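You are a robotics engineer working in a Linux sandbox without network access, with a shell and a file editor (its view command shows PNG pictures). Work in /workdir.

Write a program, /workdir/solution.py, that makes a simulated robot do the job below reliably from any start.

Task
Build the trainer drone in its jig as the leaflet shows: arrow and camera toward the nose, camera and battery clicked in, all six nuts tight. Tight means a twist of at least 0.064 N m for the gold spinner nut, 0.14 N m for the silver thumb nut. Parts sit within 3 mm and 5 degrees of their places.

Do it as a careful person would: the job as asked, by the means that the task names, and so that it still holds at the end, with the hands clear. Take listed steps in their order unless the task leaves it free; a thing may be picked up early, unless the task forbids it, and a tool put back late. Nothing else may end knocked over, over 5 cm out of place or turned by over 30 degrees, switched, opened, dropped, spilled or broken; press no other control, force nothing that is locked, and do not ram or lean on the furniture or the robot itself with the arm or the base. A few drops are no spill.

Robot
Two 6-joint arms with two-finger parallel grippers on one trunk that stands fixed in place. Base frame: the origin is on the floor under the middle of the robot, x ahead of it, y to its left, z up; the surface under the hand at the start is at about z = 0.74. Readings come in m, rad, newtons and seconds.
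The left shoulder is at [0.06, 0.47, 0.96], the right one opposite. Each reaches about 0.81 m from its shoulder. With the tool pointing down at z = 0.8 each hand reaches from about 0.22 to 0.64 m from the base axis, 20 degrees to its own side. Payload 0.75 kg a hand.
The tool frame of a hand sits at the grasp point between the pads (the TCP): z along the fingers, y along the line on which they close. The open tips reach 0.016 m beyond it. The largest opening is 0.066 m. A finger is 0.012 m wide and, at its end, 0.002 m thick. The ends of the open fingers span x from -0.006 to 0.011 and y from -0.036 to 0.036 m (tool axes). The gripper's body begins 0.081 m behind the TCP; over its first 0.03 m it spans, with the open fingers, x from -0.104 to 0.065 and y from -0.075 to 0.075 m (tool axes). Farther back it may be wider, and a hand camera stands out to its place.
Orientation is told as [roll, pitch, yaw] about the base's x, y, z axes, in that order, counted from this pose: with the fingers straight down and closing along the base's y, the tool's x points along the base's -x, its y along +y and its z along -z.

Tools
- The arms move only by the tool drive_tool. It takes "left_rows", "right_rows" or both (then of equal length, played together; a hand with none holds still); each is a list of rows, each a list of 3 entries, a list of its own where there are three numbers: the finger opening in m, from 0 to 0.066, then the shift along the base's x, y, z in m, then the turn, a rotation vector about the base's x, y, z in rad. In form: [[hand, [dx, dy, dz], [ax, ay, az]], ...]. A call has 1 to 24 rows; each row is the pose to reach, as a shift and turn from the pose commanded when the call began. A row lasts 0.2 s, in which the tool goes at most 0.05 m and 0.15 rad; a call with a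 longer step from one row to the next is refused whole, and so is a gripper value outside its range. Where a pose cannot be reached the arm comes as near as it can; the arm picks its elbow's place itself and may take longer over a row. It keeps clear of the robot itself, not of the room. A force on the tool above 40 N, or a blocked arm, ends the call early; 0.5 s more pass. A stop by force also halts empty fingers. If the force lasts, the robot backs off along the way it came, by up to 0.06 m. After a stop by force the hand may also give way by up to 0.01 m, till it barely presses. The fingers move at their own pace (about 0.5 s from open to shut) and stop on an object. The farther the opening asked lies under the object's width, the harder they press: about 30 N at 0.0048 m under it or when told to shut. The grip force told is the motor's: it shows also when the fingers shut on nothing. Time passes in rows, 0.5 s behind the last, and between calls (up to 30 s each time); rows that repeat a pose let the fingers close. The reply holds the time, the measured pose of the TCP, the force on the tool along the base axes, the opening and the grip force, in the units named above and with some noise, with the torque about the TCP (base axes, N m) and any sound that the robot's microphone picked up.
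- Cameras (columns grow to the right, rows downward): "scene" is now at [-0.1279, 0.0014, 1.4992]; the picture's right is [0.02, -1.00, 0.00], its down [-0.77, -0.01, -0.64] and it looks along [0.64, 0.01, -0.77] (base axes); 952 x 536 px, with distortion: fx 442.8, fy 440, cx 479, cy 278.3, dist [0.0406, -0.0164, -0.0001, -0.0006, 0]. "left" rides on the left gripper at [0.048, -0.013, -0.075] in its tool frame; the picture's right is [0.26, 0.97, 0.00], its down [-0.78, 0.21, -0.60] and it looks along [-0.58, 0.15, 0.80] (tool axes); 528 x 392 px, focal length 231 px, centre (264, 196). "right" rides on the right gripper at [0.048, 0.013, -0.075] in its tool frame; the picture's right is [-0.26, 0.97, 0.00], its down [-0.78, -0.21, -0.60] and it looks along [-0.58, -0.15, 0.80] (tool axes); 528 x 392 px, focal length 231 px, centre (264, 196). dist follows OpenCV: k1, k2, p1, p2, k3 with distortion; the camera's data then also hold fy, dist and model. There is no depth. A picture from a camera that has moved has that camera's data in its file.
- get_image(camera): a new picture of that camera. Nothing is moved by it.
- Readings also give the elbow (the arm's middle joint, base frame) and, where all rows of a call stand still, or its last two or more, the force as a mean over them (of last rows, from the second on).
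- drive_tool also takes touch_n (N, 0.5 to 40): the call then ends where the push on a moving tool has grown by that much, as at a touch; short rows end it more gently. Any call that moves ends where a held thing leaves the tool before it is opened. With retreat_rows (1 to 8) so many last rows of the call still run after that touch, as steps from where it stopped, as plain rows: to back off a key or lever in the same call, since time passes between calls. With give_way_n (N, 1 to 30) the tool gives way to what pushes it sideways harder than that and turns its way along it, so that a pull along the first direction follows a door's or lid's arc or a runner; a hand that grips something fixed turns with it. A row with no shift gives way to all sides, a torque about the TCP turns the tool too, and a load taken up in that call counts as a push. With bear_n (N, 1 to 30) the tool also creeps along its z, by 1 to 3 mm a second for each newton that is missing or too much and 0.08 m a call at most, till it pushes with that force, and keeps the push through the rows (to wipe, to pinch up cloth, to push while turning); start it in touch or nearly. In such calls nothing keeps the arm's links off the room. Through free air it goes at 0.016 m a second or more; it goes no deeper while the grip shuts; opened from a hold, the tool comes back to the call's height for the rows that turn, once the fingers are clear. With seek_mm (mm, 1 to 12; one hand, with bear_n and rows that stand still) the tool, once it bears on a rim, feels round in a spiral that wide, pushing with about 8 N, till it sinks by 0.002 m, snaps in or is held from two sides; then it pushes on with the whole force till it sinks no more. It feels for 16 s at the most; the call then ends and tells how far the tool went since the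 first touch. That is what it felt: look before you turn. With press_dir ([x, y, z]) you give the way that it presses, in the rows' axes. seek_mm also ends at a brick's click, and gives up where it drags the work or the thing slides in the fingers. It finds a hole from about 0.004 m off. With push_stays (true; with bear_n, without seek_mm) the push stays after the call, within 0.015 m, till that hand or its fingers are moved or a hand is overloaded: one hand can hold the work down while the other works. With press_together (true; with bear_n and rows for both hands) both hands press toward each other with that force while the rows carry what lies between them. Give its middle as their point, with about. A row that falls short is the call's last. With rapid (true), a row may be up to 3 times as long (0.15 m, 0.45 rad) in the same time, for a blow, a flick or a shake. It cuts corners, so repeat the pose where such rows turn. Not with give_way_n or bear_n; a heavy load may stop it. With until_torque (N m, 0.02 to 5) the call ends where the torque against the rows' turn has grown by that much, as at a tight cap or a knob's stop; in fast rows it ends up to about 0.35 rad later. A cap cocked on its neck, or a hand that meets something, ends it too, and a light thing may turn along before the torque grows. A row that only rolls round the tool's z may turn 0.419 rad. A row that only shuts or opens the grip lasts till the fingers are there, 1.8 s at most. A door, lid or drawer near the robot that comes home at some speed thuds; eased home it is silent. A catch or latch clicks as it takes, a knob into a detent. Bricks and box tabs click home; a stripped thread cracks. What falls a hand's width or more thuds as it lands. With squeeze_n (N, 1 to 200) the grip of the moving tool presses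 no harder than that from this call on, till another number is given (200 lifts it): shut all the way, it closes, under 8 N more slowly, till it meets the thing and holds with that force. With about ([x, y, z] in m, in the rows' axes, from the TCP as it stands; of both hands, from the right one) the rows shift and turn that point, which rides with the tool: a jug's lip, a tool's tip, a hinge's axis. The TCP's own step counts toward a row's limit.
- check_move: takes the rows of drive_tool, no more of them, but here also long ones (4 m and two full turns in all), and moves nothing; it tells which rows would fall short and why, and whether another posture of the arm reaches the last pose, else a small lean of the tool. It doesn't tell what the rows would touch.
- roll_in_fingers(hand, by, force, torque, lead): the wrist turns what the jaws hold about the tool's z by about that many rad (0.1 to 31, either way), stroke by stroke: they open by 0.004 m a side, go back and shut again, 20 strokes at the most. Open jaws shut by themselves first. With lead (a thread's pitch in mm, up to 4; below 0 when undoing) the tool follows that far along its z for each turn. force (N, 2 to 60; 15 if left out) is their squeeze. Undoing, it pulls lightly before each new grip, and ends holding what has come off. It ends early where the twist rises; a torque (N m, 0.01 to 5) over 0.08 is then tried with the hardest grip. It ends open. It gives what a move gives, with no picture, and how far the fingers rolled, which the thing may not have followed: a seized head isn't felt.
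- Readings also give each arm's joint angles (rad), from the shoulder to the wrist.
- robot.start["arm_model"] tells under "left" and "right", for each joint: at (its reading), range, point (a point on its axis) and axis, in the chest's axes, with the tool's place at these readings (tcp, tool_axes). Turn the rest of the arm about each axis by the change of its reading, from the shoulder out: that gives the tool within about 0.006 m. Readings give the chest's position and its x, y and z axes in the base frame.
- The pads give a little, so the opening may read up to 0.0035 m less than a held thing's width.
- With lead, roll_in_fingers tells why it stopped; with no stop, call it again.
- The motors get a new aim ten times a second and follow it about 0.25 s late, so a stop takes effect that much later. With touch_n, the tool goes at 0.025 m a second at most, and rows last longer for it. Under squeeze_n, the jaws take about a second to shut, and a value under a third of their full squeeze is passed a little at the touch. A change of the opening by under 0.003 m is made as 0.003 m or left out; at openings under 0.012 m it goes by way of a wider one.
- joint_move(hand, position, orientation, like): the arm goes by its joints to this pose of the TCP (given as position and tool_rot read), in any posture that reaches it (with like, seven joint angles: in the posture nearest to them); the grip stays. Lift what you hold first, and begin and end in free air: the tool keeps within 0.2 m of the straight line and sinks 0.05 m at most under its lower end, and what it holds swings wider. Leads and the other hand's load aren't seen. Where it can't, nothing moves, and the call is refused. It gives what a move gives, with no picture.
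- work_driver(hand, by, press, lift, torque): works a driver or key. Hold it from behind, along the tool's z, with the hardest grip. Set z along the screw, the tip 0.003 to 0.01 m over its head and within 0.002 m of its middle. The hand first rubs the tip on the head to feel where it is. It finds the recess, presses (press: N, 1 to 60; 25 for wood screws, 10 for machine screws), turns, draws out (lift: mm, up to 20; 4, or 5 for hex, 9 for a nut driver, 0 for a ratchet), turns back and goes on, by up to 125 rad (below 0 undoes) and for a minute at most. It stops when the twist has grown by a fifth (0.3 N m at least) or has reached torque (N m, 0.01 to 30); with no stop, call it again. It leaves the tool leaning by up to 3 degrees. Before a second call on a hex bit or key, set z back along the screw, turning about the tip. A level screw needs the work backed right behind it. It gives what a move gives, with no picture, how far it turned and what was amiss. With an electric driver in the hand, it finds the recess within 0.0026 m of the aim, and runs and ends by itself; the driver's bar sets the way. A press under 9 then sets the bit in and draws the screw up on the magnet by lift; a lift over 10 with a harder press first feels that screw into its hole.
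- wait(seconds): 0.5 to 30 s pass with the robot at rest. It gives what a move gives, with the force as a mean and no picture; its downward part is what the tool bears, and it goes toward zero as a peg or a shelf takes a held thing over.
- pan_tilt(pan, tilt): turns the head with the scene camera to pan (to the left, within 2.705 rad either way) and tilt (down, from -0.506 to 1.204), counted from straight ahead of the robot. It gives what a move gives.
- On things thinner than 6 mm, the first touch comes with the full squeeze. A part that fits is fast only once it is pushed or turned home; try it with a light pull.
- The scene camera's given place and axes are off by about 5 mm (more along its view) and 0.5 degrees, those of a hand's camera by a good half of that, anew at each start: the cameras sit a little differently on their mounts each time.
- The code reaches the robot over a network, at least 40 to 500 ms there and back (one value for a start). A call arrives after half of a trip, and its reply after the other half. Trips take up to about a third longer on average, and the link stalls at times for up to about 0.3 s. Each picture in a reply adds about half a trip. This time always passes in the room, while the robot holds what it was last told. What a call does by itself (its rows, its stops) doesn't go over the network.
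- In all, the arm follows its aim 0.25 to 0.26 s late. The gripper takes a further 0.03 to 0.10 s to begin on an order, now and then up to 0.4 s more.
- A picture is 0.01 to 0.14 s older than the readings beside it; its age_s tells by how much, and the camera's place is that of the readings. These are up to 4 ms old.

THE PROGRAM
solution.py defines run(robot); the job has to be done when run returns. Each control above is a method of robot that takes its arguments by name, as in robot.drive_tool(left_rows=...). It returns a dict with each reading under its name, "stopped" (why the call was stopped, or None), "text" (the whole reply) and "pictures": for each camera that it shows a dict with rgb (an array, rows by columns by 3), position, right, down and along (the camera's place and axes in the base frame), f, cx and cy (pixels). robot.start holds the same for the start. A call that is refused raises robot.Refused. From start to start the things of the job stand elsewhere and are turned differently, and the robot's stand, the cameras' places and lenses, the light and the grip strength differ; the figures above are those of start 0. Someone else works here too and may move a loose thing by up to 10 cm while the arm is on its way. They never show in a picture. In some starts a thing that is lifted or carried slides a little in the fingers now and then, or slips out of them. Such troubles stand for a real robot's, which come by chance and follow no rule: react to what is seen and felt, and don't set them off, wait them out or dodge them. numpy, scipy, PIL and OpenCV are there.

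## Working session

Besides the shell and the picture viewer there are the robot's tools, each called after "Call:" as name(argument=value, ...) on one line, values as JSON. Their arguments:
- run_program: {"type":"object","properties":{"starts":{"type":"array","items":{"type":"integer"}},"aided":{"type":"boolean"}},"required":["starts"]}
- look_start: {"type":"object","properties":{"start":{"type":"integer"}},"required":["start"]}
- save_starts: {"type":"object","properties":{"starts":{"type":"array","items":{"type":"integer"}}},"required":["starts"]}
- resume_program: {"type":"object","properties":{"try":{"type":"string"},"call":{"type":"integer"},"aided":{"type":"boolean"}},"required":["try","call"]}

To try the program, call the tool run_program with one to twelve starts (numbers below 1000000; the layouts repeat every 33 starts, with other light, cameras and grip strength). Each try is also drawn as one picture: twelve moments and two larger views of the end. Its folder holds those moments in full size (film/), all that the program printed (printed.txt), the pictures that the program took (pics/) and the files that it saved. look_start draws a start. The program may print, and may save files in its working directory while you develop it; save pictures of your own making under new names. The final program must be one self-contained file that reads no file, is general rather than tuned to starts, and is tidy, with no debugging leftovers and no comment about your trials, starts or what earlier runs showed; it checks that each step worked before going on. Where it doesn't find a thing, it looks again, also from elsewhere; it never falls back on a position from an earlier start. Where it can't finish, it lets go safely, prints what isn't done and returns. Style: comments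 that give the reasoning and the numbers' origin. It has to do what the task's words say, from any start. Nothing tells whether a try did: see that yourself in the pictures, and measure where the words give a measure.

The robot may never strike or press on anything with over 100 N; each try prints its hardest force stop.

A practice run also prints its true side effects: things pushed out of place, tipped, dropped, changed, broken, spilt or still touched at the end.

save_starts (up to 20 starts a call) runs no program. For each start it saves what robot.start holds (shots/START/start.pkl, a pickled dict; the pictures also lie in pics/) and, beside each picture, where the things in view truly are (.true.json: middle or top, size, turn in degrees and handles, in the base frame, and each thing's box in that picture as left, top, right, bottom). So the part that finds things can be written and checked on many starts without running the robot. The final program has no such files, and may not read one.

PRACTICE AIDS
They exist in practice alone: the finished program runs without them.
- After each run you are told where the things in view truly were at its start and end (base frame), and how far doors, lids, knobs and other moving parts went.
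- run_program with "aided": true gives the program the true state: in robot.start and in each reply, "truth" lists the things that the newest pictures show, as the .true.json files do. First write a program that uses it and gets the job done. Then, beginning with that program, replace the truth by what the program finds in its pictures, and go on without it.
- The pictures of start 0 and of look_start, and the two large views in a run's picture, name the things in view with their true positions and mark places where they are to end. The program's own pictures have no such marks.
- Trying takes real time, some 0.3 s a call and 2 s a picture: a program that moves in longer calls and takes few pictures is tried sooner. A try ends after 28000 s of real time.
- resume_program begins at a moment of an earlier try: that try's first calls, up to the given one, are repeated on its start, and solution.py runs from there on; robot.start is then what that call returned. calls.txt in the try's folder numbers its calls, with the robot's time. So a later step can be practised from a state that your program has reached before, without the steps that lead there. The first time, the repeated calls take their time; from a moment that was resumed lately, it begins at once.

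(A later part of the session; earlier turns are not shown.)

```bash
cd /workdir/dev; wc -l *.py | tail -30; cat work.py
```

```text
   122 calib.py
    62 dbg.py
    53 dlog.py
    45 ex.py
   113 find.py
   274 fitter.py
    81 geo.py
   233 hand.py
    28 kin.py
    62 paints.py
   238 parts.py
   382 plan.py
    79 pm.py
   236 screw.py
    94 shape.py
   190 view.py
   328 work.py
    60 x1.py
    42 x10.py
    14 x11.py
    32 x12.py
    26 x2.py
    33 x3.py
    48 x4.py
   100 x5.py
    41 x6.py
    81 x7.py
    27 x8.py
    45 x9.py
  3820 total
from plan import *
#--


def raised(hand, T, level):
    """The joints with the tool lifted to a level, and drawn in as far as the reach demands."""
    inward = unit((SHOULDER[hand.side] - T[:3, 3]) * (1, 1, 0))
    for pull in np.arange(0, 0.15, 0.01) if level > T[2, 3] else ():
        q = hand.joints_for(shifted(T, UP * (level - T[2, 3]) + pull * inward))
        if reachable(q):
            return q
    return hand.joints_for(T)


def clearance(hand, room, path):
    """How high the hand and its load pass over things along a path of joint angles."""
    tools = np.array([hand.tool_at(q) for q in path])
    points = hand_at(tools, max(hand.width, hand.opening))
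    if hand.load:
        shape = hand.load.kind.shape
        load = apply(hand.load.T, np.vstack([shape.a, (shape.a + shape.b) / 2, shape.core]))
        points = np.hstack([points, load @ tools[:, :3, :3].transpose(0, 2, 1) + tools[:, None, :3, 3]])
    return room.headroom(points, 10).min()


def route(hand, room, goal):
    """A way to a pose: straight up, across at the lowest level that clears all by 25 mm, and straight down."""
    start, best, path = hand.T, -np.inf, None
    for level in TABLE + np.arange(0.05, 0.34, 0.02):
        up, over = raised(hand, start, level), raised(hand, goal, level)
        across = hand.swing(over, up)
        free = clearance(hand, room, np.vstack([up, across]))
        if free > best:
            best, path = free, [hand.line(hand.tool_at(up), 0.15), across, hand.line(goal, 0.15, hand.tool_at(over))]
        if free > 0.025:
            break
    return np.vstack(path)


def arrow_way(board, shots):
    """The board's pose, turned so that its white arrow and sockets lie where the pictures show them."""
    ways = [Part(BOARD, board.T @ pose(rot_z(k * math.pi / 2))) for k in range(4)]
    log('   arrow', np.array([way.painted(shots) for way in ways]))  #D
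    return max(ways, key=lambda way: way.painted(shots)).T


class Worker(Bench):
    """Carries parts about the bench."""

    def bodies(self, *but):
        return [(DISC, part.T) if part.spins else part.body for part in self.things if part not in but]

    def room(self, *but):
        return Room(self.bodies(*but))

    def around(self, part):
        return nearby([other for other in self.things if other is not part], part.middle, 0.08)

    def nearest(self, point):
        return min(self.hands, key=lambda hand: norm(point - SHOULDER[hand.side]))

    def lift(self, hand):
        """Goes straight up. In free air the hand also learns anew which pose it was last told."""
        hand.go(hand.tool_at(raised(hand, hand.T, hand.T[2, 3] + HOVER)), 0.06)

    def rest(self, hands):
        for hand in hands:
            if np.abs(hand.q - park(hand)).max() > 0.1:
                hand.follow(route(hand, self.room(), hand.tool_at(park(hand))))

    def travel(self, hand, goal):
        self.rest(other for other in self.hands if other is not hand)
        if hand.doubt > 3:
            self.lift(hand)
        hand.follow(route(hand, self.room(), goal))

    def overlook(self, hand, point, distance, headings=(0.5, -0.5)):
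        """Pictures of a point from above, from its two sides."""
        room, shots, hand.opening = self.room(), [], WIDEST
        for heading in headings:
            for d in distance + np.arange(0, 0.16, 0.02):
                q = outlook(hand, point, d, tool_turn(bearing(hand, point) + heading, 0), (264 + 150 * heading, 80), TABLE)
                if q is not None and clearance(hand, room, [q]) > 0.025:
                    self.travel(hand, hand.tool_at(q))
                    shots.append(hand.look())
                    break
        return shots

    def examine(self, hand, part):
        """Measures a loose part closely. Returns whether it is there; a sliver of outline is no proof of that."""
        kind, others = part.kind, self.around(part)
        shots = self.overlook(hand, part.middle, max(0.15, 2.5 * kind.shape.radius))
        seen = look_for(kind, shots, [part.T[:3, :3]] + kind.rests * (len(kind.rests) > 1), part.T, 0.01, others, (0, 0.004))
        if kind in PROPS:
            flipped = seen.T @ FLIPPED
            log('   sides', seen.match, look_for(kind, shots, [flipped[:3, :3]], flipped, 0.01, others, (0, 0.004)).match, seen.T[2, 2])  #D
            seen = max(seen, look_for(kind, shots, [flipped[:3, :3]], flipped, 0.01, others, (0, 0.004)), key=lambda part: part.match)
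        if not kind.fold and shots:
            # A nut shows so few edges, and so many glints, that it is also tried in every way that it can lie.
            starts = (kind.resting(rot_z(yaw) @ R, seen.middle[:2]) for R in kind.rests + kind.falls for yaw in np.arange(0, 6.2, 0.52))
            T = max((fit(shots, kind.shape, T, others, [0.005, 0.005, 0.001, 0.002, 0.002, 0.2], (10, 5, 3), 80) for T in starts),
                    key=lambda found: found[1])[0]
            seen = max(seen, Part(kind, T, agreement(shots, kind, T, others)), key=lambda part: part.match)
        level, tilt = kind.levelled(seen.T)
        log('inspect', kind.name, show(inv(part.T) @ seen.T), seen.match, 'foot', seen.foot * 1e3, 'tilt', math.degrees(tilt), 'at', seen.middle)  #D
        if tilt < 0.2 and shots:
            level = fit(shots, kind.shape, level, others, [0.003] * 3 + [0.002, 0.002, 0.05], (4, 3, 2))[0]
            flat = Part(kind, level, agreement(shots, kind, level, others))
            log('   flat', flat.match, 'foot', flat.foot * 1e3)  #D
            seen = flat if flat.match > seen.match - 0.03 else seen
        for shot in shots: note('inspect ' + kind.name, shot, [seen.body], others)  #D
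        log('   in view', np.array([in_view(shot, kind, seen.T, others) for shot in shots]))  #D
        if (seen.match < kind.sure - 0.1 or any(seen.clashes(other) for other in self.fixtures[:1] + self.built)
                or all(in_view(shot, kind, seen.T, others) < 0.3 for shot in shots)):
            return False
        seen.T = shifted(seen.T, max(0, -seen.foot) * UP)
        part.T, part.match, part.inspected = arrow_way(seen, shots) if kind is BOARD else seen.T, seen.match, True
        return True

    def inspect(self, hand, part):
        if not self.examine(hand, part):
            self.lose(part)

    def lose(self, part):
        for parts in (self.loose, self.built):
            if part in parts:
                parts.remove(part)
        self.last_seen[part.kind] = part.T
        raise Trouble(f'the {part.kind.name} is not where it should be')

    def sweep(self, hand, stagger):
        """Pictures from 0.27 m of all of the bench that a hand reaches. The fingers hide a different part of each."""
        s, room, shots = MIRROR[hand.side], self.room(), []
        hand.opening, depths = WIDEST, np.arange(0.25, 0.7, 0.11)
        for x, y in [(x, y) for y, way in ((0.5, 1), (0.28, -1), (0.08, 1)) for x in depths[::way]]:
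            target = np.array([x + stagger, -s * (y + stagger), TABLE])
            q = outlook(hand, target, 0.27, tool_turn((0.2 + 12 * stagger) * s, 0), (264, 70), TABLE + 0.14)
            if q is not None and clearance(hand, room, hand.swing(q)) > 0.015:
                hand.follow(hand.swing(q))
                shots.append(hand.look())
        self.rest([hand])
        return shots

    def look_through(self, kind, *where):
        """Takes stock of a missing kind and examines each new sighting, until one is true or none is left."""
        wanted = self.missing(kind)
        for _ in range(5):
            known = list(self.loose)
            self.take_stock([kind], *where)
            false = [part for part in self.loose if part not in known and not self.examine(self.nearest(part.middle), part)]
            log('sighted', [(p.middle.round(3), p in false) for p in self.loose if p not in known])  #D
            self.loose, self.phantoms = [part for part in self.loose if part not in false], self.phantoms + false
            if not false or self.missing(kind) < wanted:
                return

    def survey(self, done, sought=None):
        """Takes stock of the whole bench, up to three times and from different places, until a test is passed."""
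        shots = []
        for stagger in (0.0, 0.04, -0.04):
            if not done():
                self.rest(self.hands)
                fresh, scene = [shot for hand in self.hands for shot in self.sweep(hand, stagger)], scene_view(self.robot)
                scene.T, shots = self.scene_error @ scene.T, shots + fresh
                where = [scene] + fresh, shots, (0.52, 0), (0.32, 0.72)
                self.take_stock([kind for kind in [*KIT, RACK, PEG_BOARD] if kind is not sought], *where)
                if sought:
                    self.look_through(sought, *where)
                log('survey', len(fresh), 'missing', [k.name for k in list(KIT) + [RACK, PEG_BOARD] if self.missing(k)])  #D

    def look_round(self, kind, T):
        """Looks for a missing part round a pose: on the table, on other things, and leaning on them."""
        wanted, point = self.missing(kind), apply(T, kind.shape.middle) * (1, 1, 0) + TABLE * UP
        shots = self.overlook(self.nearest(point), point, 0.28, (0.6, 0, -0.6))
        for shot in shots: note('search ' + kind.name, shot, [], [])  #D
        for aloft in (False, True):
            if self.missing(kind) == wanted:
                self.look_through(kind, shots, shots, point[:2], 0.17, aloft)
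        if self.missing(kind) == wanted and kind.fold:
            fall = max(0, self.room().headroom(apply(T, kind.shape.core), 0))
            part = look_askew(kind, shots, shifted(T, -fall * UP), nearby(self.things, point, 0.1))
            log('askew', part.middle, part.match)  #D
            if part.match > min(kind.sure + 0.08, 0.68) and is_plausible(part, shots, self.things):
                self.loose.append(part)

    def take(self, hand, part, grip):
        """Picks a part up, looking at it twice more on the way down."""
        kind, grips, others = part.kind, grips_of(part.kind), self.around(part)
        hold, width, first, shots = grips.T[grip], grips.width[grip], part.T, []

        def look():
            shots.append(hand.look())
            part.T, match, length = fit(shots, kind.shape, part.T, others, [1.5 * MM, 1.5 * MM, MM, 0.003, 0.003, 0.02], (4, 3, 2), prior=first)
            log('refit', show(inv(first) @ part.T), match, length, agreement(shots[-1:], kind, part.T, others), part.match)  #D
            note('refit ' + kind.name, shots[-1], [part.body], others)  #D
            if agreement(shots[-1:], kind, part.T, others) < 0.45 * part.match:
                raise Trouble(f'the {kind.name} has moved')

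        # Should this try fail, the next one is to prefer another grip.
        self.penalty[kind] = self.penalty.get(kind, 0.0) + 0.4 * grips.like(grip)
        hand.opening = min(WIDEST, width + 0.03)
        self.travel(hand, shifted(part.T @ hold, HOVER * UP))
        look()
        room = self.room(part)
        # A finger on a propeller has to come down near the hub, where the blade is low, and is aimed before it touches.
        spares = (0.006,) if kind in PROPS and grips.cost[grip] < ROUGH else (0.018, 0.013, 0.008)
        above = 4 * MM * UP * (kind in PROPS)
        hand.opening = min(WIDEST, width + next((spare for spare in spares if room.headroom(
            hand_at([part.T @ hold], width + spare), 3)[0] > -0.5 * MM), spares[-1]))
        hand.go(shifted(part.T @ hold, above), 0.06, free=kind in PROPS)
        look()
        if hand.settle(shifted(part.T @ hold, above)) > 5 * MM:
            raise Trouble(f'the fingers do not get round the {kind.name}')
        if kind in PROPS:
            hand.go(shifted(part.T @ hold, -2 * MM * UP), 0.03, free=False)
        log('grasp miss', show(inv(part.T @ hold) @ hand.T))  #D
        hand.send([0.0] * 5, squeeze_n=16 if kind in PROPS else 200)
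        log('closed', hand.width * 1e3, 'of', width * 1e3, show(inv(part.T @ hold) @ hand.T))  #D
        if not hand.grips(width):
            raise Trouble(f'the fingers missed the {kind.name}')
        # The fingers draw the part to the middle between them.
        held = inv(hand.T) @ part.T
        held[1, 3] -= apply(held, grips.centre[grip])[1]
        self.loose.remove(part)
        hand.load, hand.expected, hand.held_width, hand.best_match = Part(kind, held), held, hand.width, 0.0
        hand.go(shifted(hand.T, HOVER * UP), 0.06, free=False)
        self.weigh_up(hand, hand.look())

    def weigh_up(self, hand, shot):
        """Measures how the load lies in the fingers. It turns most easily about the line on which they close."""
        load, view, fingers = hand.load, shot.bare(hand.mount), [(shot.fingers, np.eye(4))]
        if not hand.grips(hand.held_width):
            raise Trouble(f'the {load.kind.name} has slipped out')
        tight = np.array([0.7 * MM, 0.3 * MM, 0.7 * MM, 0.005, 0.008, 0.015])
        loose = np.array([2 * MM, 0.5 * MM, 2 * MM, 0.06, 0.08, 0.08])

        def best(starts, sd, reaches):
            return max((fit([view], load.kind.shape, T, fingers, sd, reaches, 200, pivot=apply(inv(T), PAD))[:2] for T in starts),
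                       key=lambda found: found[1])

        def slid(angles, shifts=((0, 0, 0),)):
            return [shifted(turned(hand.expected, rot_y(angle), PAD), np.array(shift) * MM) for angle in angles for shift in shifts]

        T, match = best([hand.expected], tight, (4, 3, 2))
        d = lambda T: show(pose(T[:3, :3] @ hand.expected[:3, :3].T, apply(T @ inv(hand.expected), PAD) - PAD))  #D
        log('in hand', d(T), match, hand.width * 1e3)  #D
        # Wider searches, each made only if the match has fallen far enough, and believed only if it gains enough.
        wide = slid(np.arange(-0.6, 0.61, 0.15), [(0, 0, 0), (0, 0, 5), (4, 0, 0), (-4, 0, 0)]), loose, (9, 5, 3, 2)
        if load.kind in PROPS:
            searches = [(0.02, 0.0, [hand.expected @ pose(rot_z(yaw)) for yaw in np.arange(-0.4, 0.41, 0.1)], loose, (8, 5, 3, 2)),
                        (0.12, 0.07, *wide)]
        elif load.kind.shape.radius < 0.045:
            # A small part shifts but hardly turns, while its glints and round edges would pass for those of a tilted one.
            searches = [(-1.0, 0.04, slid([0], [(2, 0, 0), (-2, 0, 0), (4, 0, 0), (-4, 0, 0), (0, 0, 3)]), tight, (4, 3, 2)),
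                        (0.2 if load.kind.fold else 0.3, 0.2, *wide)]
        else:
            # What is held by a stud, a tube or a motor also turns about that.
            swung = [turned(hand.expected, rot(angle * hand.expected[:3, 2]), PAD) for angle in np.arange(-0.48, 0.49, 0.08)]
            searches = [(0.02, 0.02, slid((-0.14, -0.08, -0.04, 0.04, 0.08, 0.14)), tight * (1, 1, 1, 2, 3, 2), (6, 3, 2)),
                        (0.06, 0.04, swung, tight * (1, 1, 1, 6, 4, 3), (9, 5, 3, 2)), (0.12, 0.12, *wide)]
        for fall, gain, starts, sd, reaches in searches:
            if match < load.match - fall:
                found, better = best(starts, sd, reaches)
                log('   slid', d(found), better)  #D
                if better > max(match + gain, 0.4):
                    T, match, hand.expected = found, better, found
        note('held ' + load.kind.name, view, [(load.kind.shape, T)], fingers)  #D
        load.T, load.match, hand.best_match = T, match, max(match, hand.best_match)

    def easiest(self, hand, places):
        """Of some places for the load, each a pose and a cost, the one that suits the way in which it is held."""
        tools = np.array([T for T, _ in places]) @ inv(hand.load.T)
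        above = tools + np.outer(np.r_[UP, 0], [0, 0, 0, 0.03])
        cost = np.maximum(strain(hand, tools), strain(hand, above)) + [cost for _, cost in places]
        k = np.argsort(cost)[:100]
        room, widths = self.room(), np.full(len(k), hand.width)
        cost[k] += np.minimum(5, crowding(room, tools[k], widths)) + 0.5 * (room.headroom(hand_at(tools[k], widths + 0.012), 2) < 3.5 * MM)
        k = k[cost[k].argmin()]
        if not np.isfinite(cost[k]):
            raise Trouble(f'the {hand.load.kind.name} cannot be brought there as it is held')
        return places[k][0]

    def let_go(self, hand):
        """Stops pushing, so that the hand does not spring on, and opens the fingers."""
        hand.send([hand.idle(hand.q)] * 2 + [hand.width + 0.012] * 3)
        hand.load = None

    def set_down(self, hand, goal):
        """Lowers the load until the bench bears it, 3 mm past where it should touch."""
        load = hand.load
        self.travel(hand, shifted(goal, 0.025 * UP) @ inv(load.T))
        self.weigh_up(hand, hand.look())
        goal = self.easiest(hand, [(goal, 0)])
        hand.go(shifted(goal, -0.003 * UP) @ inv(load.T), 0.04, free=False)
        log('set down', show(inv(goal) @ hand.T @ load.T))  #D
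        self.let_go(hand)
        self.loose.append(Part(load.kind, goal))
        self.lift(hand)

    def topple(self, hand, goal):
        """Lets go of the load while it leans on its lower edge, and draws the fingers from under it."""
        load = hand.load
        self.travel(hand, goal @ inv(load.T))
        mark(self, 'topple')  #D
        hand.load, self.last_seen[load.kind] = None, load.kind.resting(np.eye(3), apply(goal, load.kind.shape.middle)[:2])
        hand.send([WIDEST] * 4)
        hand.go(backed_off(hand.T), 0.06, free=False)
        self.lift(hand)

    def put_aside(self, hand):
        """Sets the load down on a free spot: as it usually lies if the grip allows that, or else as it is held."""
        load, room = hand.load, self.room()
        places = resting_places(load.kind, room, self.jig, load.kind.rests)
        held = (hand.T @ load.T)[:3, :3]
        self.set_down(hand, self.easiest(hand, places + [
            (load.kind.resting(rot_z(yaw_of(T)) @ held, apply(T, load.kind.shape.middle)[:2]), 3 + cost) for T, cost in places]))

    def recover(self):
        """After a mishap: lifts the hands clear, sets down what they still hold, and notes where the rest was lost."""
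        for hand in self.hands:
            if hand.load and not hand.grips(hand.held_width):
                self.last_seen[hand.load.kind], hand.load = hand.T @ hand.load.T, None
            if not hand.load and hand.opening < hand.width + 0.004:
                self.let_go(hand)
        for hand in self.hands:
            if clearance(hand, self.room(), [hand.q]) < 0.03 or hand.doubt > 3:
                self.lift(hand)
            if hand.load:
                self.put_aside(hand)
```

```bash
cd /workdir/dev; cat fitter.py
```

```text
from work import *
#--


class Search:
    """Where a hole may yet be, given that the pictures place it to a millimetre and that it was not under past tries."""

    def __init__(self):
        steps = np.arange(-16, 17) * 0.25 * MM
        self.places = np.stack(np.meshgrid(steps, steps), -1)
        self.odds = (1 + (norm(self.places) / (1.5 * MM)) ** 2) ** -2.5
        self.strays = []

    def aim(self):
        # The hand lands within about 0.7 mm of its aim, once the way that it has strayed so far is allowed for.
        best = np.r_[self.places.reshape(-1, 2)[cv2.GaussianBlur(self.odds, (0, 0), 3).argmax()], 0]
        return best - np.sum(self.strays, 0) / (len(self.strays) + 2)

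    def rule_out(self, start, end):
        """A blocked tip slides from about where it started to where it ends, and the hole was not on that way."""
        for place, share in ((start, 0.55), ((start + end) / 2, 0.45), (end, 0.55)):
            self.odds = self.odds * (1 - share * np.exp(-(norm(self.places - place[:2]) / MM) ** 4))


class Fitter(Worker):
    """Fits a part that is in the hand into the drone."""

    def host(self, kind, seat):
        if kind.host:
            return next(part for part in self.things if part.kind is kind.host)
        return min((part for part in self.built if part.kind in ARMS), key=lambda part: norm(part.middle - seat[:3, 3]))

    def propeller_on(self, arm):
        return next((part for part in self.built if part.kind in PROPS and self.host(part.kind, part.T) is arm), None)

    def seat_on_host(self, kind, seat):
        """A seat of the leaflet, moved along with the part that locates it."""
        host = self.host(kind, seat)
        drawn = [T for other, place in seats_in(self.jig) if other is host.kind for T in alike(other, place)] or [self.jig]
        return host.T @ inv(min(drawn, key=lambda T: abs(T - host.T).sum())) @ seat

    def sway_of(self, part):
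        """The way in which a part on a motor moves when the arm swivels on its pins, which have a few degrees of play."""
        return unit(np.cross(UP, (part.T - self.jig)[:3, 3])) * (part.kind.host is None)

    def unseat(self, part):
        self.built.remove(part)
        self.last_carried = Part(part.kind, part.T)
        self.loose.append(self.last_carried)

    def joined(self, parts):
        """Several parts as one shape in the jig's frame."""
        return Shape([solid for part in parts for solid in moved(part.kind.shape.solids, inv(self.jig) @ part.T)])

    def frame(self, but=None):
        """The jig and what is built in it, without the propellers, which spin, and their nuts."""
        return self.joined(part for part in self.fixtures[:1] + self.built if part is not but and part.kind.host or part.kind is JIG)

    def locate_frame(self, shots, site, error):
        """How the frame appears shifted round a site from the hand's present posture."""
        T, match, length = fit(shots, self.frame(), error @ self.jig, [], [1.5 * MM, 1.5 * MM, MM] + [0.003] * 3, (5, 3, 2), 400,
                               prior=self.jig, pivot=apply(inv(self.jig), site))
        log('frame', show(pose((T @ inv(self.jig))[:3, :3], apply(T @ inv(self.jig), site) - site)), match, length)  #D
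        return T @ inv(self.jig)

    def locate(self, shot, host, site, error):
        """The same for one part of the frame, which has some play in it, or for a propeller, which may have spun."""
        error = self.locate_frame([shot], site, error)
        others = [(part.kind.shape, error @ part.T) for part in self.fixtures[:1] + self.built if part is not host]
        if host.kind in PROPS:
            H, match, length = max((fit([shot], host.kind.shape, error @ host.T @ pose(rot_z(yaw)), others,
                                        [2.5 * MM, 2.5 * MM, 0.2 * MM, 0.002, 0.002, 0.1], (8, 5, 3, 2), 200)
                                    for yaw in np.radians(np.arange(-60, 60, 10))), key=lambda found: found[1])
            log('hub', show(inv(error @ host.T) @ H), match, length)  #D
            note('sight', shot, [(shot.hand.load.kind.shape, shot.tool @ shot.hand.load.T), (host.kind.shape, H)], others + [(shot.fingers, shot.tool)])  #D
            return shifted(error, (H - error @ host.T)[:3, 3] * (match > 0.4))
        sd = [0.4 * MM, 0.4 * MM, 0.1 * MM, 0.001, 0.001, 0.008 if host.kind in ARMS else 0.004]
        H, match, length = fit([shot], host.kind.shape, error @ host.T, others, sd, (3, 2), pivot=host.kind.mates.mean(0))
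        log('host', show(inv(error @ host.T) @ H), match, length)  #D
        load = shot.hand.load  #D
        note('sight', shot, ([(load.kind.shape, shot.tool @ load.T)] if load else []) + [(host.kind.shape, H)], others + [(shot.fingers, shot.tool)])  #D
        return H @ inv(host.T)

    def sight(self, hand, host, error):
        """Looks at the load and at the part that takes it."""
        shot, load = hand.look(), hand.load
        self.weigh_up(hand, shot)
        # What lies behind the load changes its match by less than a third.
        if load.match < max(0.3, 0.6 * hand.best_match):
            raise Trouble(f'the {load.kind.name} has turned in the fingers')
        shot.covered = shot.covered | cv2.dilate(shot.mask([(load.kind.shape, shot.tool @ load.T)]), np.ones((5, 5), np.uint8))
        return self.locate(shot, host, apply(shot.tool @ load.T, load.kind.marks.mean(0)), error)

    def engage(self, hand, seat):
        """Pecks with the load until it goes onto its pins or between its walls. Returns the seat as the hand sees it.

        Each peck is aimed some 9 mm past the first touch, so that the soft arm presses with a few newtons if blocked.
        """
        load, search, error, level = hand.load, Search(), np.eye(4), -np.inf
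        kind, host, axis = load.kind, self.host(load.kind, seat), load.T[:3, 2]
        if kind is SPINNER:
            # The motor is hidden by then, but the blades point to its shaft.
            host = self.propeller_on(host)

        def tool(height, aside=0):
            return shifted(error @ seat, height * UP + aside) @ inv(load.T)

        def offset():
            return apply(hand.T @ load.T, kind.mates) - apply(error @ seat, kind.mates)

        def peck(aside, depth, quick=False):
            """Goes over a spot and down on it. Returns where the way down began, which is measured unless it is quick."""
            above, near, below = (tool(height, aside) for height in (
                kind.entry + 0.007, kind.entry + 0.004, max(kind.entry - depth, -0.003)))
            if quick:
                start = aside
                hand.follow(np.vstack([hand.line(near, 0.04), hand.line(below, 0.03, near)]), free=False)
            else:
                # The joints' slack is first taken up downward, in a move of its own.
                hand.follow(np.vstack([hand.line(above, 0.04), hand.line(near, 0.03, above)]), free=False)
                start = offset().mean(0)
                search.strays.append((start - aside) * (1, 1, 0))
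                hand.go(below, 0.03, free=False)
            log('peck', aside[:2] * 1e3, (start * 1e3).round(1), offset().ravel().round(4) * 1e3, (apply(hand.T, PAD)[2] - level) * 1e3)  #D
            return start

        def low(by=0.0):
            return offset()[:, 2].max() < kind.inside or apply(hand.T, PAD)[2] < level - by

        self.travel(hand, tool(kind.entry + 0.015))
        error = self.sight(hand, host, error)
        self.easiest(hand, [(seat, 0)])
        hand.go(tool(kind.entry + 0.004), 0.05)
        error = self.sight(hand, host, error)
        if not kind.fold:
            # A nut sinks by only a few millimetres, and once it is on, lifting it lifts the drone. So the height of the
            # stud's end is first felt with the nut's rim, sideways of the direction in which the soft arm slides.
            peck(4.2 * MM * unit(np.cross(UP, seat[:3, 3] - SHOULDER[hand.side])), 0.005)
            level = apply(hand.T, PAD)[2] - 0.6 * kind.entry
            error = self.sight(hand, host, error)
            log('probed', offset().ravel().round(4) * 1e3)  #D
            if low() and norm(offset()[0, :2]) < 1.7 * MM:
                return error @ seat
        for attempt in range(32):
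            # All but the nuts have enough play to go in within a few quick pecks, as a rule.
            start = peck(search.aim(), 0.009, quick=kind.fold and attempt < 6)
            if kind in CLICKING and (low() or hand.clicked or attempt == 3):
                # What is held right over its socket can bear the 8 N with which the robot feels round for it.
                if not (low() or hand.clicked):
                    hand.bear(8, seek_mm=4)
                    log('felt', offset().ravel().round(4) * 1e3)  #D
                return error @ seat
            if low() or attempt % 4 == 3:
                error = self.sight(hand, host, error)
                log('seen', attempt, offset().ravel().round(4) * 1e3)  #D
                # A nut also gets that low by sliding off the side of its stud, and is then 7 mm or more aside.
                # One that is only just so low may yet be perched on the stud's edge, 3 mm aside.
                if low() and (kind.fold or norm(offset()[0, :2]) < (4 if low(MM) else 2.5) * MM):
                    return error @ seat
                if kind in PROPS and norm(load.T[:3, 2] - axis) > 0.17:
                    raise Trouble(f'the {kind.name} has tipped in the fingers')
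            search.rule_out(start, offset().mean(0))
        raise Trouble(f'the {kind.name} does not go in')

    def click_in(self, hand, seat):
        """Presses the load ever harder until it clicks. After that it is fast, and lifting it would lift the drone."""
        for _ in range(3):
            try:
                self.engage(hand, seat)
            except Trouble:
                if not hand.clicked:
                    raise
            for newtons in (12, 16, 20, 24, 26):
                if not hand.clicked:
                    hand.bear(newtons)
            hand.bear(1)
            if hand.clicked:
                return
            self.lift(hand)
        raise Trouble(f'the {hand.load.kind.name} does not click in')

    def insert(self, hand, seat):
        """Takes the load home and lets it go."""
        load, hand.clicked = hand.load, False
        kind = load.kind
        seat = self.easiest(hand, [(T, 0.2 * gap(T, seat)[1]) for T in alike(kind, seat)])
        if kind in CLICKING:
            self.click_in(hand, seat)
        else:
            seen = self.engage(hand, seat)
            mark(self, 'engaged')  #D
            if kind in PROPS:
                hand.go(shifted(hand.T, (seen - hand.T @ load.T)[2, 3] * UP), 0.04, free=False)
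            elif kind.entry > 0.006 and kind.fold:
                hand.go(shifted(seen, -0.003 * UP) @ inv(load.T), 0.04, free=False)
            log('down', show(inv(seen) @ hand.T @ load.T))  #D
        self.let_go(hand)
        return Part(kind, seat)

    def pictures_of(self, hand, point, distance, shape):
        """Two pictures of a point of the drone, their cameras placed so that they agree on a shape in the jig's frame."""
        shots = self.overlook(hand, point, distance)
        for shot in shots:
            T = fit([shot], shape, self.jig, [], [2 * MM] * 3 + [0.005] * 3, (5, 3, 2), 400, pivot=apply(inv(self.jig), point))[0]
            shot.T = self.jig @ inv(T) @ shot.T
        return shots

    def measure(self, hand, part):
        """Looks at a built part from two sides. Returns its best fit in its seat, its best fit at all, and the pictures."""
        kind, seat, frame = part.kind, part.T, self.frame(part)
        shots, others = self.pictures_of(hand, part.middle, max(0.15, 2.2 * kind.shape.radius), frame), [(frame, self.jig)]
        starts, play = [seat], 0.7 * MM
        if kind in PROPS:
            spun = (fit(shots, kind.shape, seat @ pose(rot_z(yaw)), others, [2 * MM, 2 * MM, MM, 0.01, 0.01, 0.2], (8, 4), 100)
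                    for yaw in np.radians(np.arange(0, 120, 8)))
            seat = pose(rot_z(yaw_of(max(spun, key=lambda found: found[1])[0])), seat[:3, 3])
        if kind in ARMS:
            starts = [turned(seat, rot_z(yaw), apply(seat, kind.mates.mean(0))) for yaw in (0, 0.03, -0.03)]
        elif kind in PROPS:
            starts, play = [shifted(seat, aside * MM * self.sway_of(part)) for aside in (0, 3.5, -3.5)], 1.5 * MM
        seated = max((fit(shots, kind.shape, T, others, [play, play, 0.1 * MM, 0.001, 0.001, 0.03], (4, 3, 2), pivot=kind.mates.mean(0))
                      for T in starts), key=lambda found: found[1])
        free = max((fit(shots, kind.shape, shifted(seated[0], lift * UP), others, [3 * MM] * 3 + [0.06] * 3, (8, 5, 3, 2))
                    for lift in np.linspace(0, kind.entry, 3)), key=lambda found: found[1])
        log('PLACED', kind.name, show(inv(seat) @ seated[0]), seated[1], 'free', show(inv(seat) @ free[0]), free[1])  #D
        for shot in shots: note('check ' + kind.name, shot, [(kind.shape, seated[0]), (kind.shape, free[0])], others)  #D
        return Part(kind, *seated[:2]), Part(kind, *free[:2]), shots

    def check(self, hand, part):
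        """Makes sure that a part sits in its place; if not, it counts as loose again."""
        kind = part.kind
        seated, free, shots = self.measure(hand, part)
        if max(seated.match, free.match) < 0.3:
            self.lose(part)
        off = norm(apply(free.T, kind.mates) - apply(seated.T, kind.mates)).max()
        askew = free.match > seated.match + 0.03 and off > 2.5 * MM
        if askew or kind is BOARD and gap(arrow_way(seated, shots), seated.T)[1] > 1:
            part.T = free.T
            self.unseat(part)
            raise Trouble(f'the {kind.name} does not sit right')
        part.T = seated.T
        if not kind.host:
            self.swivel(self.host(kind, part.T), part.T[:3, 3])

    def find_nut(self, shots, nut, guess, others, rise):
        """The pose of a nut on its stud, which may be higher or lower than a guess by rise.

        A motor sways by up to 8 mm, and the gold nut on it shows better by its colour than by its edges.
        """
        gold, sway = nut.kind is SPINNER, self.sway_of(nut)
        sd = np.r_[0.8 * MM + 1.5 * MM * abs(sway[:2]), rise, 0.003, 0.003, 0.001]
        starts = [0 * UP, rise * UP, -rise * UP] + [aside * MM * sway for aside in (3, -3, 6.5, -6.5) if gold]
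        found = max((Part(nut.kind, *fit(shots, nut.kind.shape, shifted(guess, start), others, sd, (5, 3, 2))[:2]) for start in starts),
                    key=lambda seen: seen.match + gold * seen.painted(shots))
        for shot in shots: note('nut', shot, [found.body], others)  #D
        log('   match', found.match, found.painted(shots))  #D
        # A bare stud passes for a thumb nut with a match of up to 0.3, and a nut on it has 0.45 or more.
        if found.painted(shots) < 0.2 if gold else found.match < 0.34:
            self.lose(nut)
        return found.T

    def view_nut(self, nut):
        """Measures a nut on its stud from above."""
        frame = self.frame(nut)
        shots = self.pictures_of(self.nearest(nut.middle), nut.middle, 0.15, frame)
        nut.T = self.find_nut(shots, nut, nut.T, [(frame, self.jig)], 1.5 * MM)

    def swivel(self, arm, point):
        """Notes that a motor arm has turned on its pins so that its shaft stands under a point."""
        pins = apply(arm.T, arm.kind.mates.mean(0))
        arm.T = turned(arm.T, rot_z(math.atan2(*(point - pins)[1::-1]) - yaw_of(arm.T)), pins)
        propeller = self.propeller_on(arm)
        if propeller:
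            propeller.T = pose(propeller.T[:3, :3], apply(arm.T, np.array([MOTOR_X, 0, MOTOR]) * MM))
```

```bash
cd /workdir/dev; cat build.py
```

```text
from screw import *
#--


class Builder(Fitter):
    """Goes through the leaflet's steps."""

    def part_of(self, step):
        return next((part for part in self.built if part.step == step), None)

    def open_seats(self):
        return [seat for step, seat in enumerate(seats_in(self.jig)) if not self.part_of(step)]

    def plan(self, part, seat):
        move = next_move(self.hands, part, alike(part.kind, seat), self.room(part), self.jig, self.penalty.get(part.kind, 0.0))
        return self.plan_aside(part) if np.isinf(move.cost) and part.kind in THIN else move

    def plan_aside(self, part, keep_off=()):
        """The best carry of a part to a spot that stays free, and from where it can go on to its seat."""
        kind, room, penalty = part.kind, self.room(part), self.penalty.get(part.kind, 0.0)
        seat = next(seat for other, seat in self.open_seats() if other is kind)
        to_come = [(DISC if other in PROPS else other.shape, T) for other, T in self.open_seats()]
        later = Room(self.bodies(part) + to_come + list(keep_off))
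        move = by_relay(self.hands, part, alike(kind, shifted(seat, THREAD.get(kind, 0) * UP)), room, later, self.jig, penalty)
        if np.isinf(move.cost) and kind in THIN and tilt_of(part.T) > 0.8:
            return by_toppling(self.hands, part, room, later, self.jig, penalty)
        return move

    def effort(self, part, room):
        """The cost of the best grip by which a part can be picked up at all."""
        return min(cheapest(part.kind, ease(hand, part.kind, part.T), [(room, part.T)])[0] for hand in self.hands)

    def shut_in_by(self, kind, seat):
        """A loose part that would be hard to pick up once a seat is filled, or that lies too close to the jig for any grip."""
        body = (DISC if kind in PROPS else kind.shape), seat
        spare = [part for part in self.loose if part.kind is not kind and norm(part.middle - apply(seat, kind.shape.middle)) < 0.2]
        for part in spare:
            now, then = (self.effort(part, Room(self.bodies(part) + more)) for more in ([], [body]))
            if then > max(now + 0.8, 3.0) or np.isinf(now) and not part.nudged and np.isinf(self.effort(part, self.room(*self.loose))):
                return part
        return None

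    def in_way_of(self, part):
        """The loose part without which another could be picked up most easily."""
        near = [other for other in self.loose if other is not part and norm(other.middle - part.middle) < 0.1 + other.kind.shape.radius]
        near = [other for other in near if np.isfinite(self.effort(part, self.room(*self.loose)) + self.effort(other, self.room(other)))]
        return min(near, key=lambda other: min(self.effort(part, self.room(part, other)), 50) + norm(other.middle - part.middle), default=None)

    def next_carry(self, kind, seat):
        """The part to be carried next for a step, and a function that plans that carry."""
        part = self.shut_in_by(kind, seat)
        if part:
            return part, lambda: self.plan_aside(part)
        parts = sorted((part for part in self.loose if part.kind is kind), key=lambda part: norm(part.middle - seat[:3, 3]))
        # A part that is on its way already, or that was put wrongly, is taken first.
        wanted = self.last_carried if self.last_carried in parts else parts[0]
        if not wanted.inspected or np.isfinite(self.effort(wanted, self.room(wanted))) or not self.in_way_of(wanted):
            return wanted, lambda: self.plan(wanted, seat)
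        part = self.in_way_of(wanted)
        return part, lambda: self.plan_aside(part, [(DISC, pose(None, wanted.middle + 0.04 * UP))])

    def poke(self, paths, room):
        """Takes the shut fingertips along the easiest of some paths, each a cost and points. Returns whether one was free."""
        options = [(np.inf, None, None)]
        for (cost, points), hand, lean, turn in itertools.product(paths, self.hands, np.arange(0, 1.2, 0.08), (0, 0.3, -0.3)):
            R = tool_turn(bearing(hand, points[0]) + turn, lean)
            tools = np.array([pose(R, point + tip_drop(lean) * UP - R @ PAD) for point in points])
            cost += strain(hand, tools).max() + lean + abs(turn)
            if cost < options[-1][0]:
                options.append(min(options[-1], (cost + crowding(room, tools, np.full(len(tools), -6 * MM)).max(), hand, tools),
                                   key=lambda option: option[0]))
        cost, hand, tools = options[-1]
        if hand:
            log('poke', hand.side, cost, apply(tools[0], PAD), apply(tools[-1], PAD))  #D
            hand.opening = 0.0
            self.travel(hand, shifted(tools[0], 0.025 * UP))
            hand.go(tools[0], 0.04, free=False)
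            hand.follow(hand.joints_for(tools), free=False)
            self.lift(hand)
        return bool(hand)

    def spin_clear(self, propeller, part):
        """Notes where a propeller's blades stand. If they keep the hands from a part below, a finger pushes them round."""
        bare = not any(nut.kind is SPINNER and norm((nut.T - propeller.T)[:2, 3]) < 0.02 for nut in self.built)
        for _ in range(3):
            propeller.T, propeller.spins = self.measure(self.nearest(propeller.middle), propeller)[0].T, False
            angles, bodies = np.radians(np.arange(-60, 60, 10)), self.bodies(part, propeller)
            efforts = np.array([min(9, self.effort(part, Room(bodies + [(propeller.kind.shape, propeller.T @ pose(rot_z(angle)))])))
                                for angle in angles])
            log('spin', efforts.round(1))  #D
            angle = angles[np.argmin(efforts + np.roll(efforts, 1) + np.roll(efforts, -1))]
            if efforts[angles == 0] < efforts.min() + 1 or not angle or not bare:
                return
            # The finger starts in a gap 45 mm from the shaft, where it touches a blade 0.3 rad from the blade's middle.
            arc = np.linspace(-0.8 * np.sign(angle), angle - 0.3 * np.sign(angle), 20)
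            paths = [(0, [apply(propeller.T @ pose(rot_z(blade + a)), (0.045, 0, -0.004)) for a in arc]) for blade in np.radians((0, 120, 240))]
            if not self.poke(paths, self.room(propeller)):
                return

    def nudge(self, part):
        """A finger pushes a part that no grip gets at by 3 cm, to where one does. Returns whether it could.

        What leans steeply on something is pushed in any case, as that lays it flat.
        """
        room, corners, part.nudged = self.room(part), apply(part.T, part.kind.shape.a), True
        steep, options = part.kind.levelled(part.T)[1] > 0.5, []
        for way in (rot_z(heading)[:, 0] for heading in np.radians(np.arange(0, 360, 15))):
            free = room.headroom(corners + np.multiply.outer((0.01, 0.02, 0.03), way)[:, None], 1)
            if steep:
                options.append((-free.sum(), way))
            elif free.min() > -MM:
                options.append((self.effort(Part(part.kind, shifted(part.T, 0.03 * way)), room), way))
        for effort, way in sorted(options, key=lambda option: option[0]):
            # The fingertips' middle is up to 6 mm from their edge, and starts 3 mm farther back.
            start = -((part.middle - corners) @ way).max() - 9 * MM
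            line = part.middle * (1, 1, 0) + np.outer(np.linspace(start, 0.02 if steep else start + 0.035, 14), way)
            paths = [(2 * share, line + (corners[:, 2].min() + share * np.ptp(corners[:, 2])) * UP) for share in (0.1, 0.4, 0.65, 0.85)]
            if np.isfinite(effort) and self.poke(paths, room):
                part.T = shifted(part.T, 0.03 * way)
                return True
        return False

    def search(self, kind):
        """Looks for a missing part round where it was last seen, and then all over the bench."""
        wanted, self.phantoms = self.missing(kind), []

        def found():
            return self.missing(kind) < wanted

        def uncover(place, reach):
            """A nut can hide under a propeller that sits on its peg."""
            for propeller in sorted(self.loose, key=lambda part: norm(part.middle - place[:3, 3])):
                peg = propeller.T
                if (kind in NUTS and not found() and propeller.kind in PROPS and propeller.middle[2] > TABLE + 0.012
                        and norm((peg - place)[:2, 3]) < reach):
                    self.convey(propeller, lambda: self.plan_aside(propeller, [(DISC, peg)]))
                    self.look_round(kind, peg)

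        if kind in self.last_seen:
            place = self.last_seen.pop(kind)
            self.look_round(kind, place)
            uncover(place, 0.16)
        self.survey(found, kind)
        uncover(self.jig, np.inf)
        log('search', kind.name, wanted, '->', self.missing(kind), [(p.middle.round(3), round(p.match, 2)) for p in self.loose if p.kind is kind])  #D
        if not found():
            raise Missing(f'the {kind.name} is nowhere to be seen')

    def build_in(self, hand, part, step):
        part.step, part.spins = step, part.kind in PROPS
        self.built.append(part)
        if hand.doubt > 3 or clearance(hand, self.room(), [hand.q]) < 0.02:
            self.lift(hand)
        # A click is proof enough, and a nut is measured as it is run down.
        if part.kind not in (*NUTS, *CLICKING):
            self.check(hand, part)

    def convey(self, part, plan, step=None, looked=None):
        """Picks a part up by a plan, and fits it as a step or sets it down. looked: the hand that has just inspected it."""
        move = plan()
        if np.isinf(move.cost):
            for propeller in [other for other in self.built if other.spins and norm((other.middle - part.middle)[:2]) < 0.1]:
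                self.spin_clear(propeller, part)
            move = plan()
        if np.isinf(move.cost):
            if self.nudge(part):
                return
            raise Trouble(f'no hand gets at the {part.kind.name}')
        log('move', part.kind.name, move.hand.side, move.cost, move.final, show(move.goal), 'hold', grips_of(part.kind).centre[move.grip] * 1e3, 'lean', math.degrees(math.acos(-(part.T @ grips_of(part.kind).T[move.grip])[2, 2])))  #D
        if move.hand is not looked:
            self.inspect(move.hand, part)
        before = self.penalty.get(part.kind, 0.0)
        self.take(move.hand, part, move.grip)
        mark(self, 'held')  #D
        if move.final:
            self.build_in(move.hand, self.insert(move.hand, move.goal), step)
        elif move.topples:
            self.topple(move.hand, move.goal)
        else:
            self.set_down(move.hand, move.goal)
            self.last_carried = self.loose[-1]
        self.penalty[part.kind] = 0.0 if move.final else before

    def carry(self, step):
        """Makes one carry toward filling a step's seat."""
        kind, seat = seats_in(self.jig)[step]
        seat = shifted(self.seat_on_host(kind, seat), THREAD.get(kind, 0) * UP)
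        for part in self.built:
            part.spins = part.kind in PROPS
        # Whatever was lost is looked for at once, as it may lie where something else is to go.
        for lost in list(self.last_seen):
            self.search(lost)
        if not any(part.kind is kind for part in self.loose):
            self.search(kind)
        part, plan = self.next_carry(kind, seat)
        hand = plan().hand or self.nearest(part.middle)
        self.inspect(hand, part)
        home = min(alike(kind, seat), key=lambda T: gap(T, part.T)[1])
        home = shifted(home, np.clip((part.T - home)[2, 3], -THREAD.get(kind, 0), 0) * UP)
        if part.kind is kind and kind not in CLICKING and tilt_of(part.T) < 0.1 and norm(
                apply(part.T, kind.mates) - apply(home, kind.mates)).max() < (3 if kind.host else 6) * MM:
            # It slipped out of the fingers right over its seat, or it is a nut that was lost from sight on its stud.
            self.loose.remove(part)
            self.build_in(hand, Part(kind, home), step)
        else:
            self.convey(part, plan, step, hand)

    def fill(self, step):
        """Carries until a step's seat is filled, and returns the part in it."""
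        for _ in range(8):
            if self.part_of(step):
                return self.part_of(step)
            self.carry(step)
        raise Trouble(f'the {seats_in(self.jig)[step][0].name} does not get to its place')

    def runner(self, step, firm):
        runner = Runner(self, self.fill(step), seats_in(self.jig)[step][1], firm)
        runner.approach()
        return runner

    def height(self, step):
        return (self.fill(step).T - seats_in(self.jig)[step][1])[2, 3]

    def run_down(self, step, lowest):
        """Runs a nut down to a height above its seat, unless it is nearly down already."""
        if self.height(step) > NEARLY_DOWN:
            runner = self.runner(step, False)
            runner.run_down(lowest)
            self.lift(runner.hand)

    def tighten(self, step, times=1):
        """Tightens a nut, unless that was done so many times, and sees that it is down on its seat."""
        nut = self.fill(step)
        if nut.tightenings < times:
            runner = self.runner(step, True)
            runner.tighten()
            self.lift(runner.hand)
            self.view_nut(nut)
            log('TIGHT', self.height(step) * 1e3, truth('nut', nut.T))  #D
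            # A nut that looks high is worked on for as long as that lowers it.
            if NEARLY_DOWN < self.height(step) < nut.stood - MM:
                nut.stood = self.height(step)
                raise Trouble(f'the {nut.kind.name} is not down on its seat')
            nut.T, nut.to_go, nut.tightenings = shifted(nut.T, -self.height(step) * UP), 0.0, times

    def true_up(self, step):
        """Tightening may swivel a motor's arm on its pins. This draws it back by its nut, if need be.

        The motor is twice as far from the pins as the arm's middle, so a little more than 3 mm there is let pass in the end.
        """
        self.do(step)
        nut, seat = self.part_of(step), seats_in(self.jig)[step][1]
        while nut.draws < 3:
            self.view_nut(nut)
            nut.T = shifted(nut.T, -self.height(step) * UP)
            self.swivel(self.host(SPINNER, seat), nut.T[:3, 3])
            off = (nut.T - seat)[:3, 3] @ self.sway_of(nut)
            log('true up', off * 1e3, truth('nut', seat))  #D
            if abs(off) < (2.4 + 0.4 * nut.draws) * MM:
                return
            nut.draws += 1
            runner = self.runner(step, False)
            runner.draw(-off * runner.sway)
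            self.lift(runner.hand)
            nut.T = seat

    def press_frame(self):
        """The frame lies loose in the jig and may have ridden up on a tab, so the shut fingers press it down at its middle.

        Returns by how much its top then stands too high.
        """
        top = max(self.built, key=lambda part: part.middle[2] - norm((part.middle - self.jig[:3, 3])[:2]))
        point = apply(top.T, (0, 0, top.kind.shape.high[2] if top.kind is BATTERY else PLATE * MM))
        hand = self.nearest(point)
        hand.opening = 0.0
        tools = np.array([pose(R, point + 8 * MM * UP - R @ PAD) for lean in np.arange(0, 1, 0.1) for R in [tool_turn(bearing(hand, point), lean)]])
        tool = tools[np.argmin(strain(hand, tools) + tools[:, 2, 2])]
        self.travel(hand, shifted(tool, 0.02 * UP))
        hand.go(tool, 0.04, free=False)
        hand.bear(12)
        high = hand_at([hand.T], 0.0)[0, :, 2].min() - point[2]
        log('frame raised', high * 1e3)  #D
        hand.bear(1)
        self.lift(hand)
        return high

    def finish(self):
        # The hand's height is true to 2 mm, and the jig's tabs are 6 mm high.
        if self.press_frame() > 3.5 * MM:
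            raise Trouble('the frame does not lie flat in the jig')

    def do(self, step):
        kind, seat = seats_in(self.jig)[step]
        if kind in PROPS and not self.part_of(step):
            arm = self.host(kind, seat)
            arm.T = self.measure(self.nearest(seat[:3, 3]), arm)[0].T
        self.fill(step)
        if kind is SPINNER:
            self.run_down(step, 0.3 * MM)
            self.tighten(step)
        elif kind is THUMB_NUT and seats_in(self.jig)[step + 1][0] is THUMB_NUT:
            # One thumb nut alone would tip the plates like a see-saw, so the first waits just short of its seat.
            self.run_down(step, 0.9 * MM)
        elif kind is THUMB_NUT:
            self.run_down(step - 1, 0.9 * MM)
            # The light strokes cover little of a low thumb nut, so they end before it can stall.
            self.run_down(step, 1.8 * MM)
            for k, times in ((step, 1), (step - 1, 1), (step, 2)):
                self.tighten(k, times)

    def persist(self, action, *arguments):
        """Tries something until it works, clearing up after each mishap."""
        jolted, patience = False, 24
        while patience > 0:
            try:
                self.recover()
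                if jolted:
                    self.press_frame()
                return action(*arguments)
            except Exception as trouble:
                # Besides a Trouble this may be a call that the robot refuses, or a fit that has no picture to go by.
                log('TROUBLE', trouble, '' if isinstance(trouble, Trouble) else __import__('traceback').format_exc())  #D
                mark(self, 'trouble')  #D
                why, patience = trouble, patience - (6 if isinstance(trouble, Missing) else 1)
                jolted = not jolted and any(part.kind is TRAY for part in self.built) and any(
                    clearance(hand, Room([part.body for part in self.built]), [hand.q]) < 0 for hand in self.hands)
        raise Trouble(why)

    def build(self, first=0):
        for step in range(first, len(seats_in(self.jig))):
            self.done = step  #D
            mark(self, 'step')  #D
            self.persist(self.do, step)
        for nut in [part for part in self.built if part.kind is SPINNER]:
            self.persist(self.true_up, nut.step)
        self.persist(self.finish)

    def withdraw(self):
        """Sets down whatever is still held, and takes both hands clear of the bench."""
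        self.persist(self.rest, self.hands)

    def undone(self):
        unfitted = [f'{KIT[kind] - fitted} {kind.name} not fitted' for kind in KIT
                    for fitted in [sum(part.kind is kind for part in self.built)] if fitted < KIT[kind]]
        return unfitted + [f'a {part.kind.name} not tight' for part in self.built if part.kind in NUTS and not part.tightenings]


def run(robot):
    builder = Builder(robot)
    try:
        builder.persist(builder.set_up)
        builder.persist(builder.survey, builder.has_all)
        builder.build()
        print('The drone is built.')
    except Trouble as trouble:
        print(f'Stopped because {trouble}. Not done:', ', '.join(builder.undone()) or 'the last check')
    try:
        builder.withdraw()
    except Trouble as trouble:
        print(f'The hands are not parked, because {trouble}.')
```

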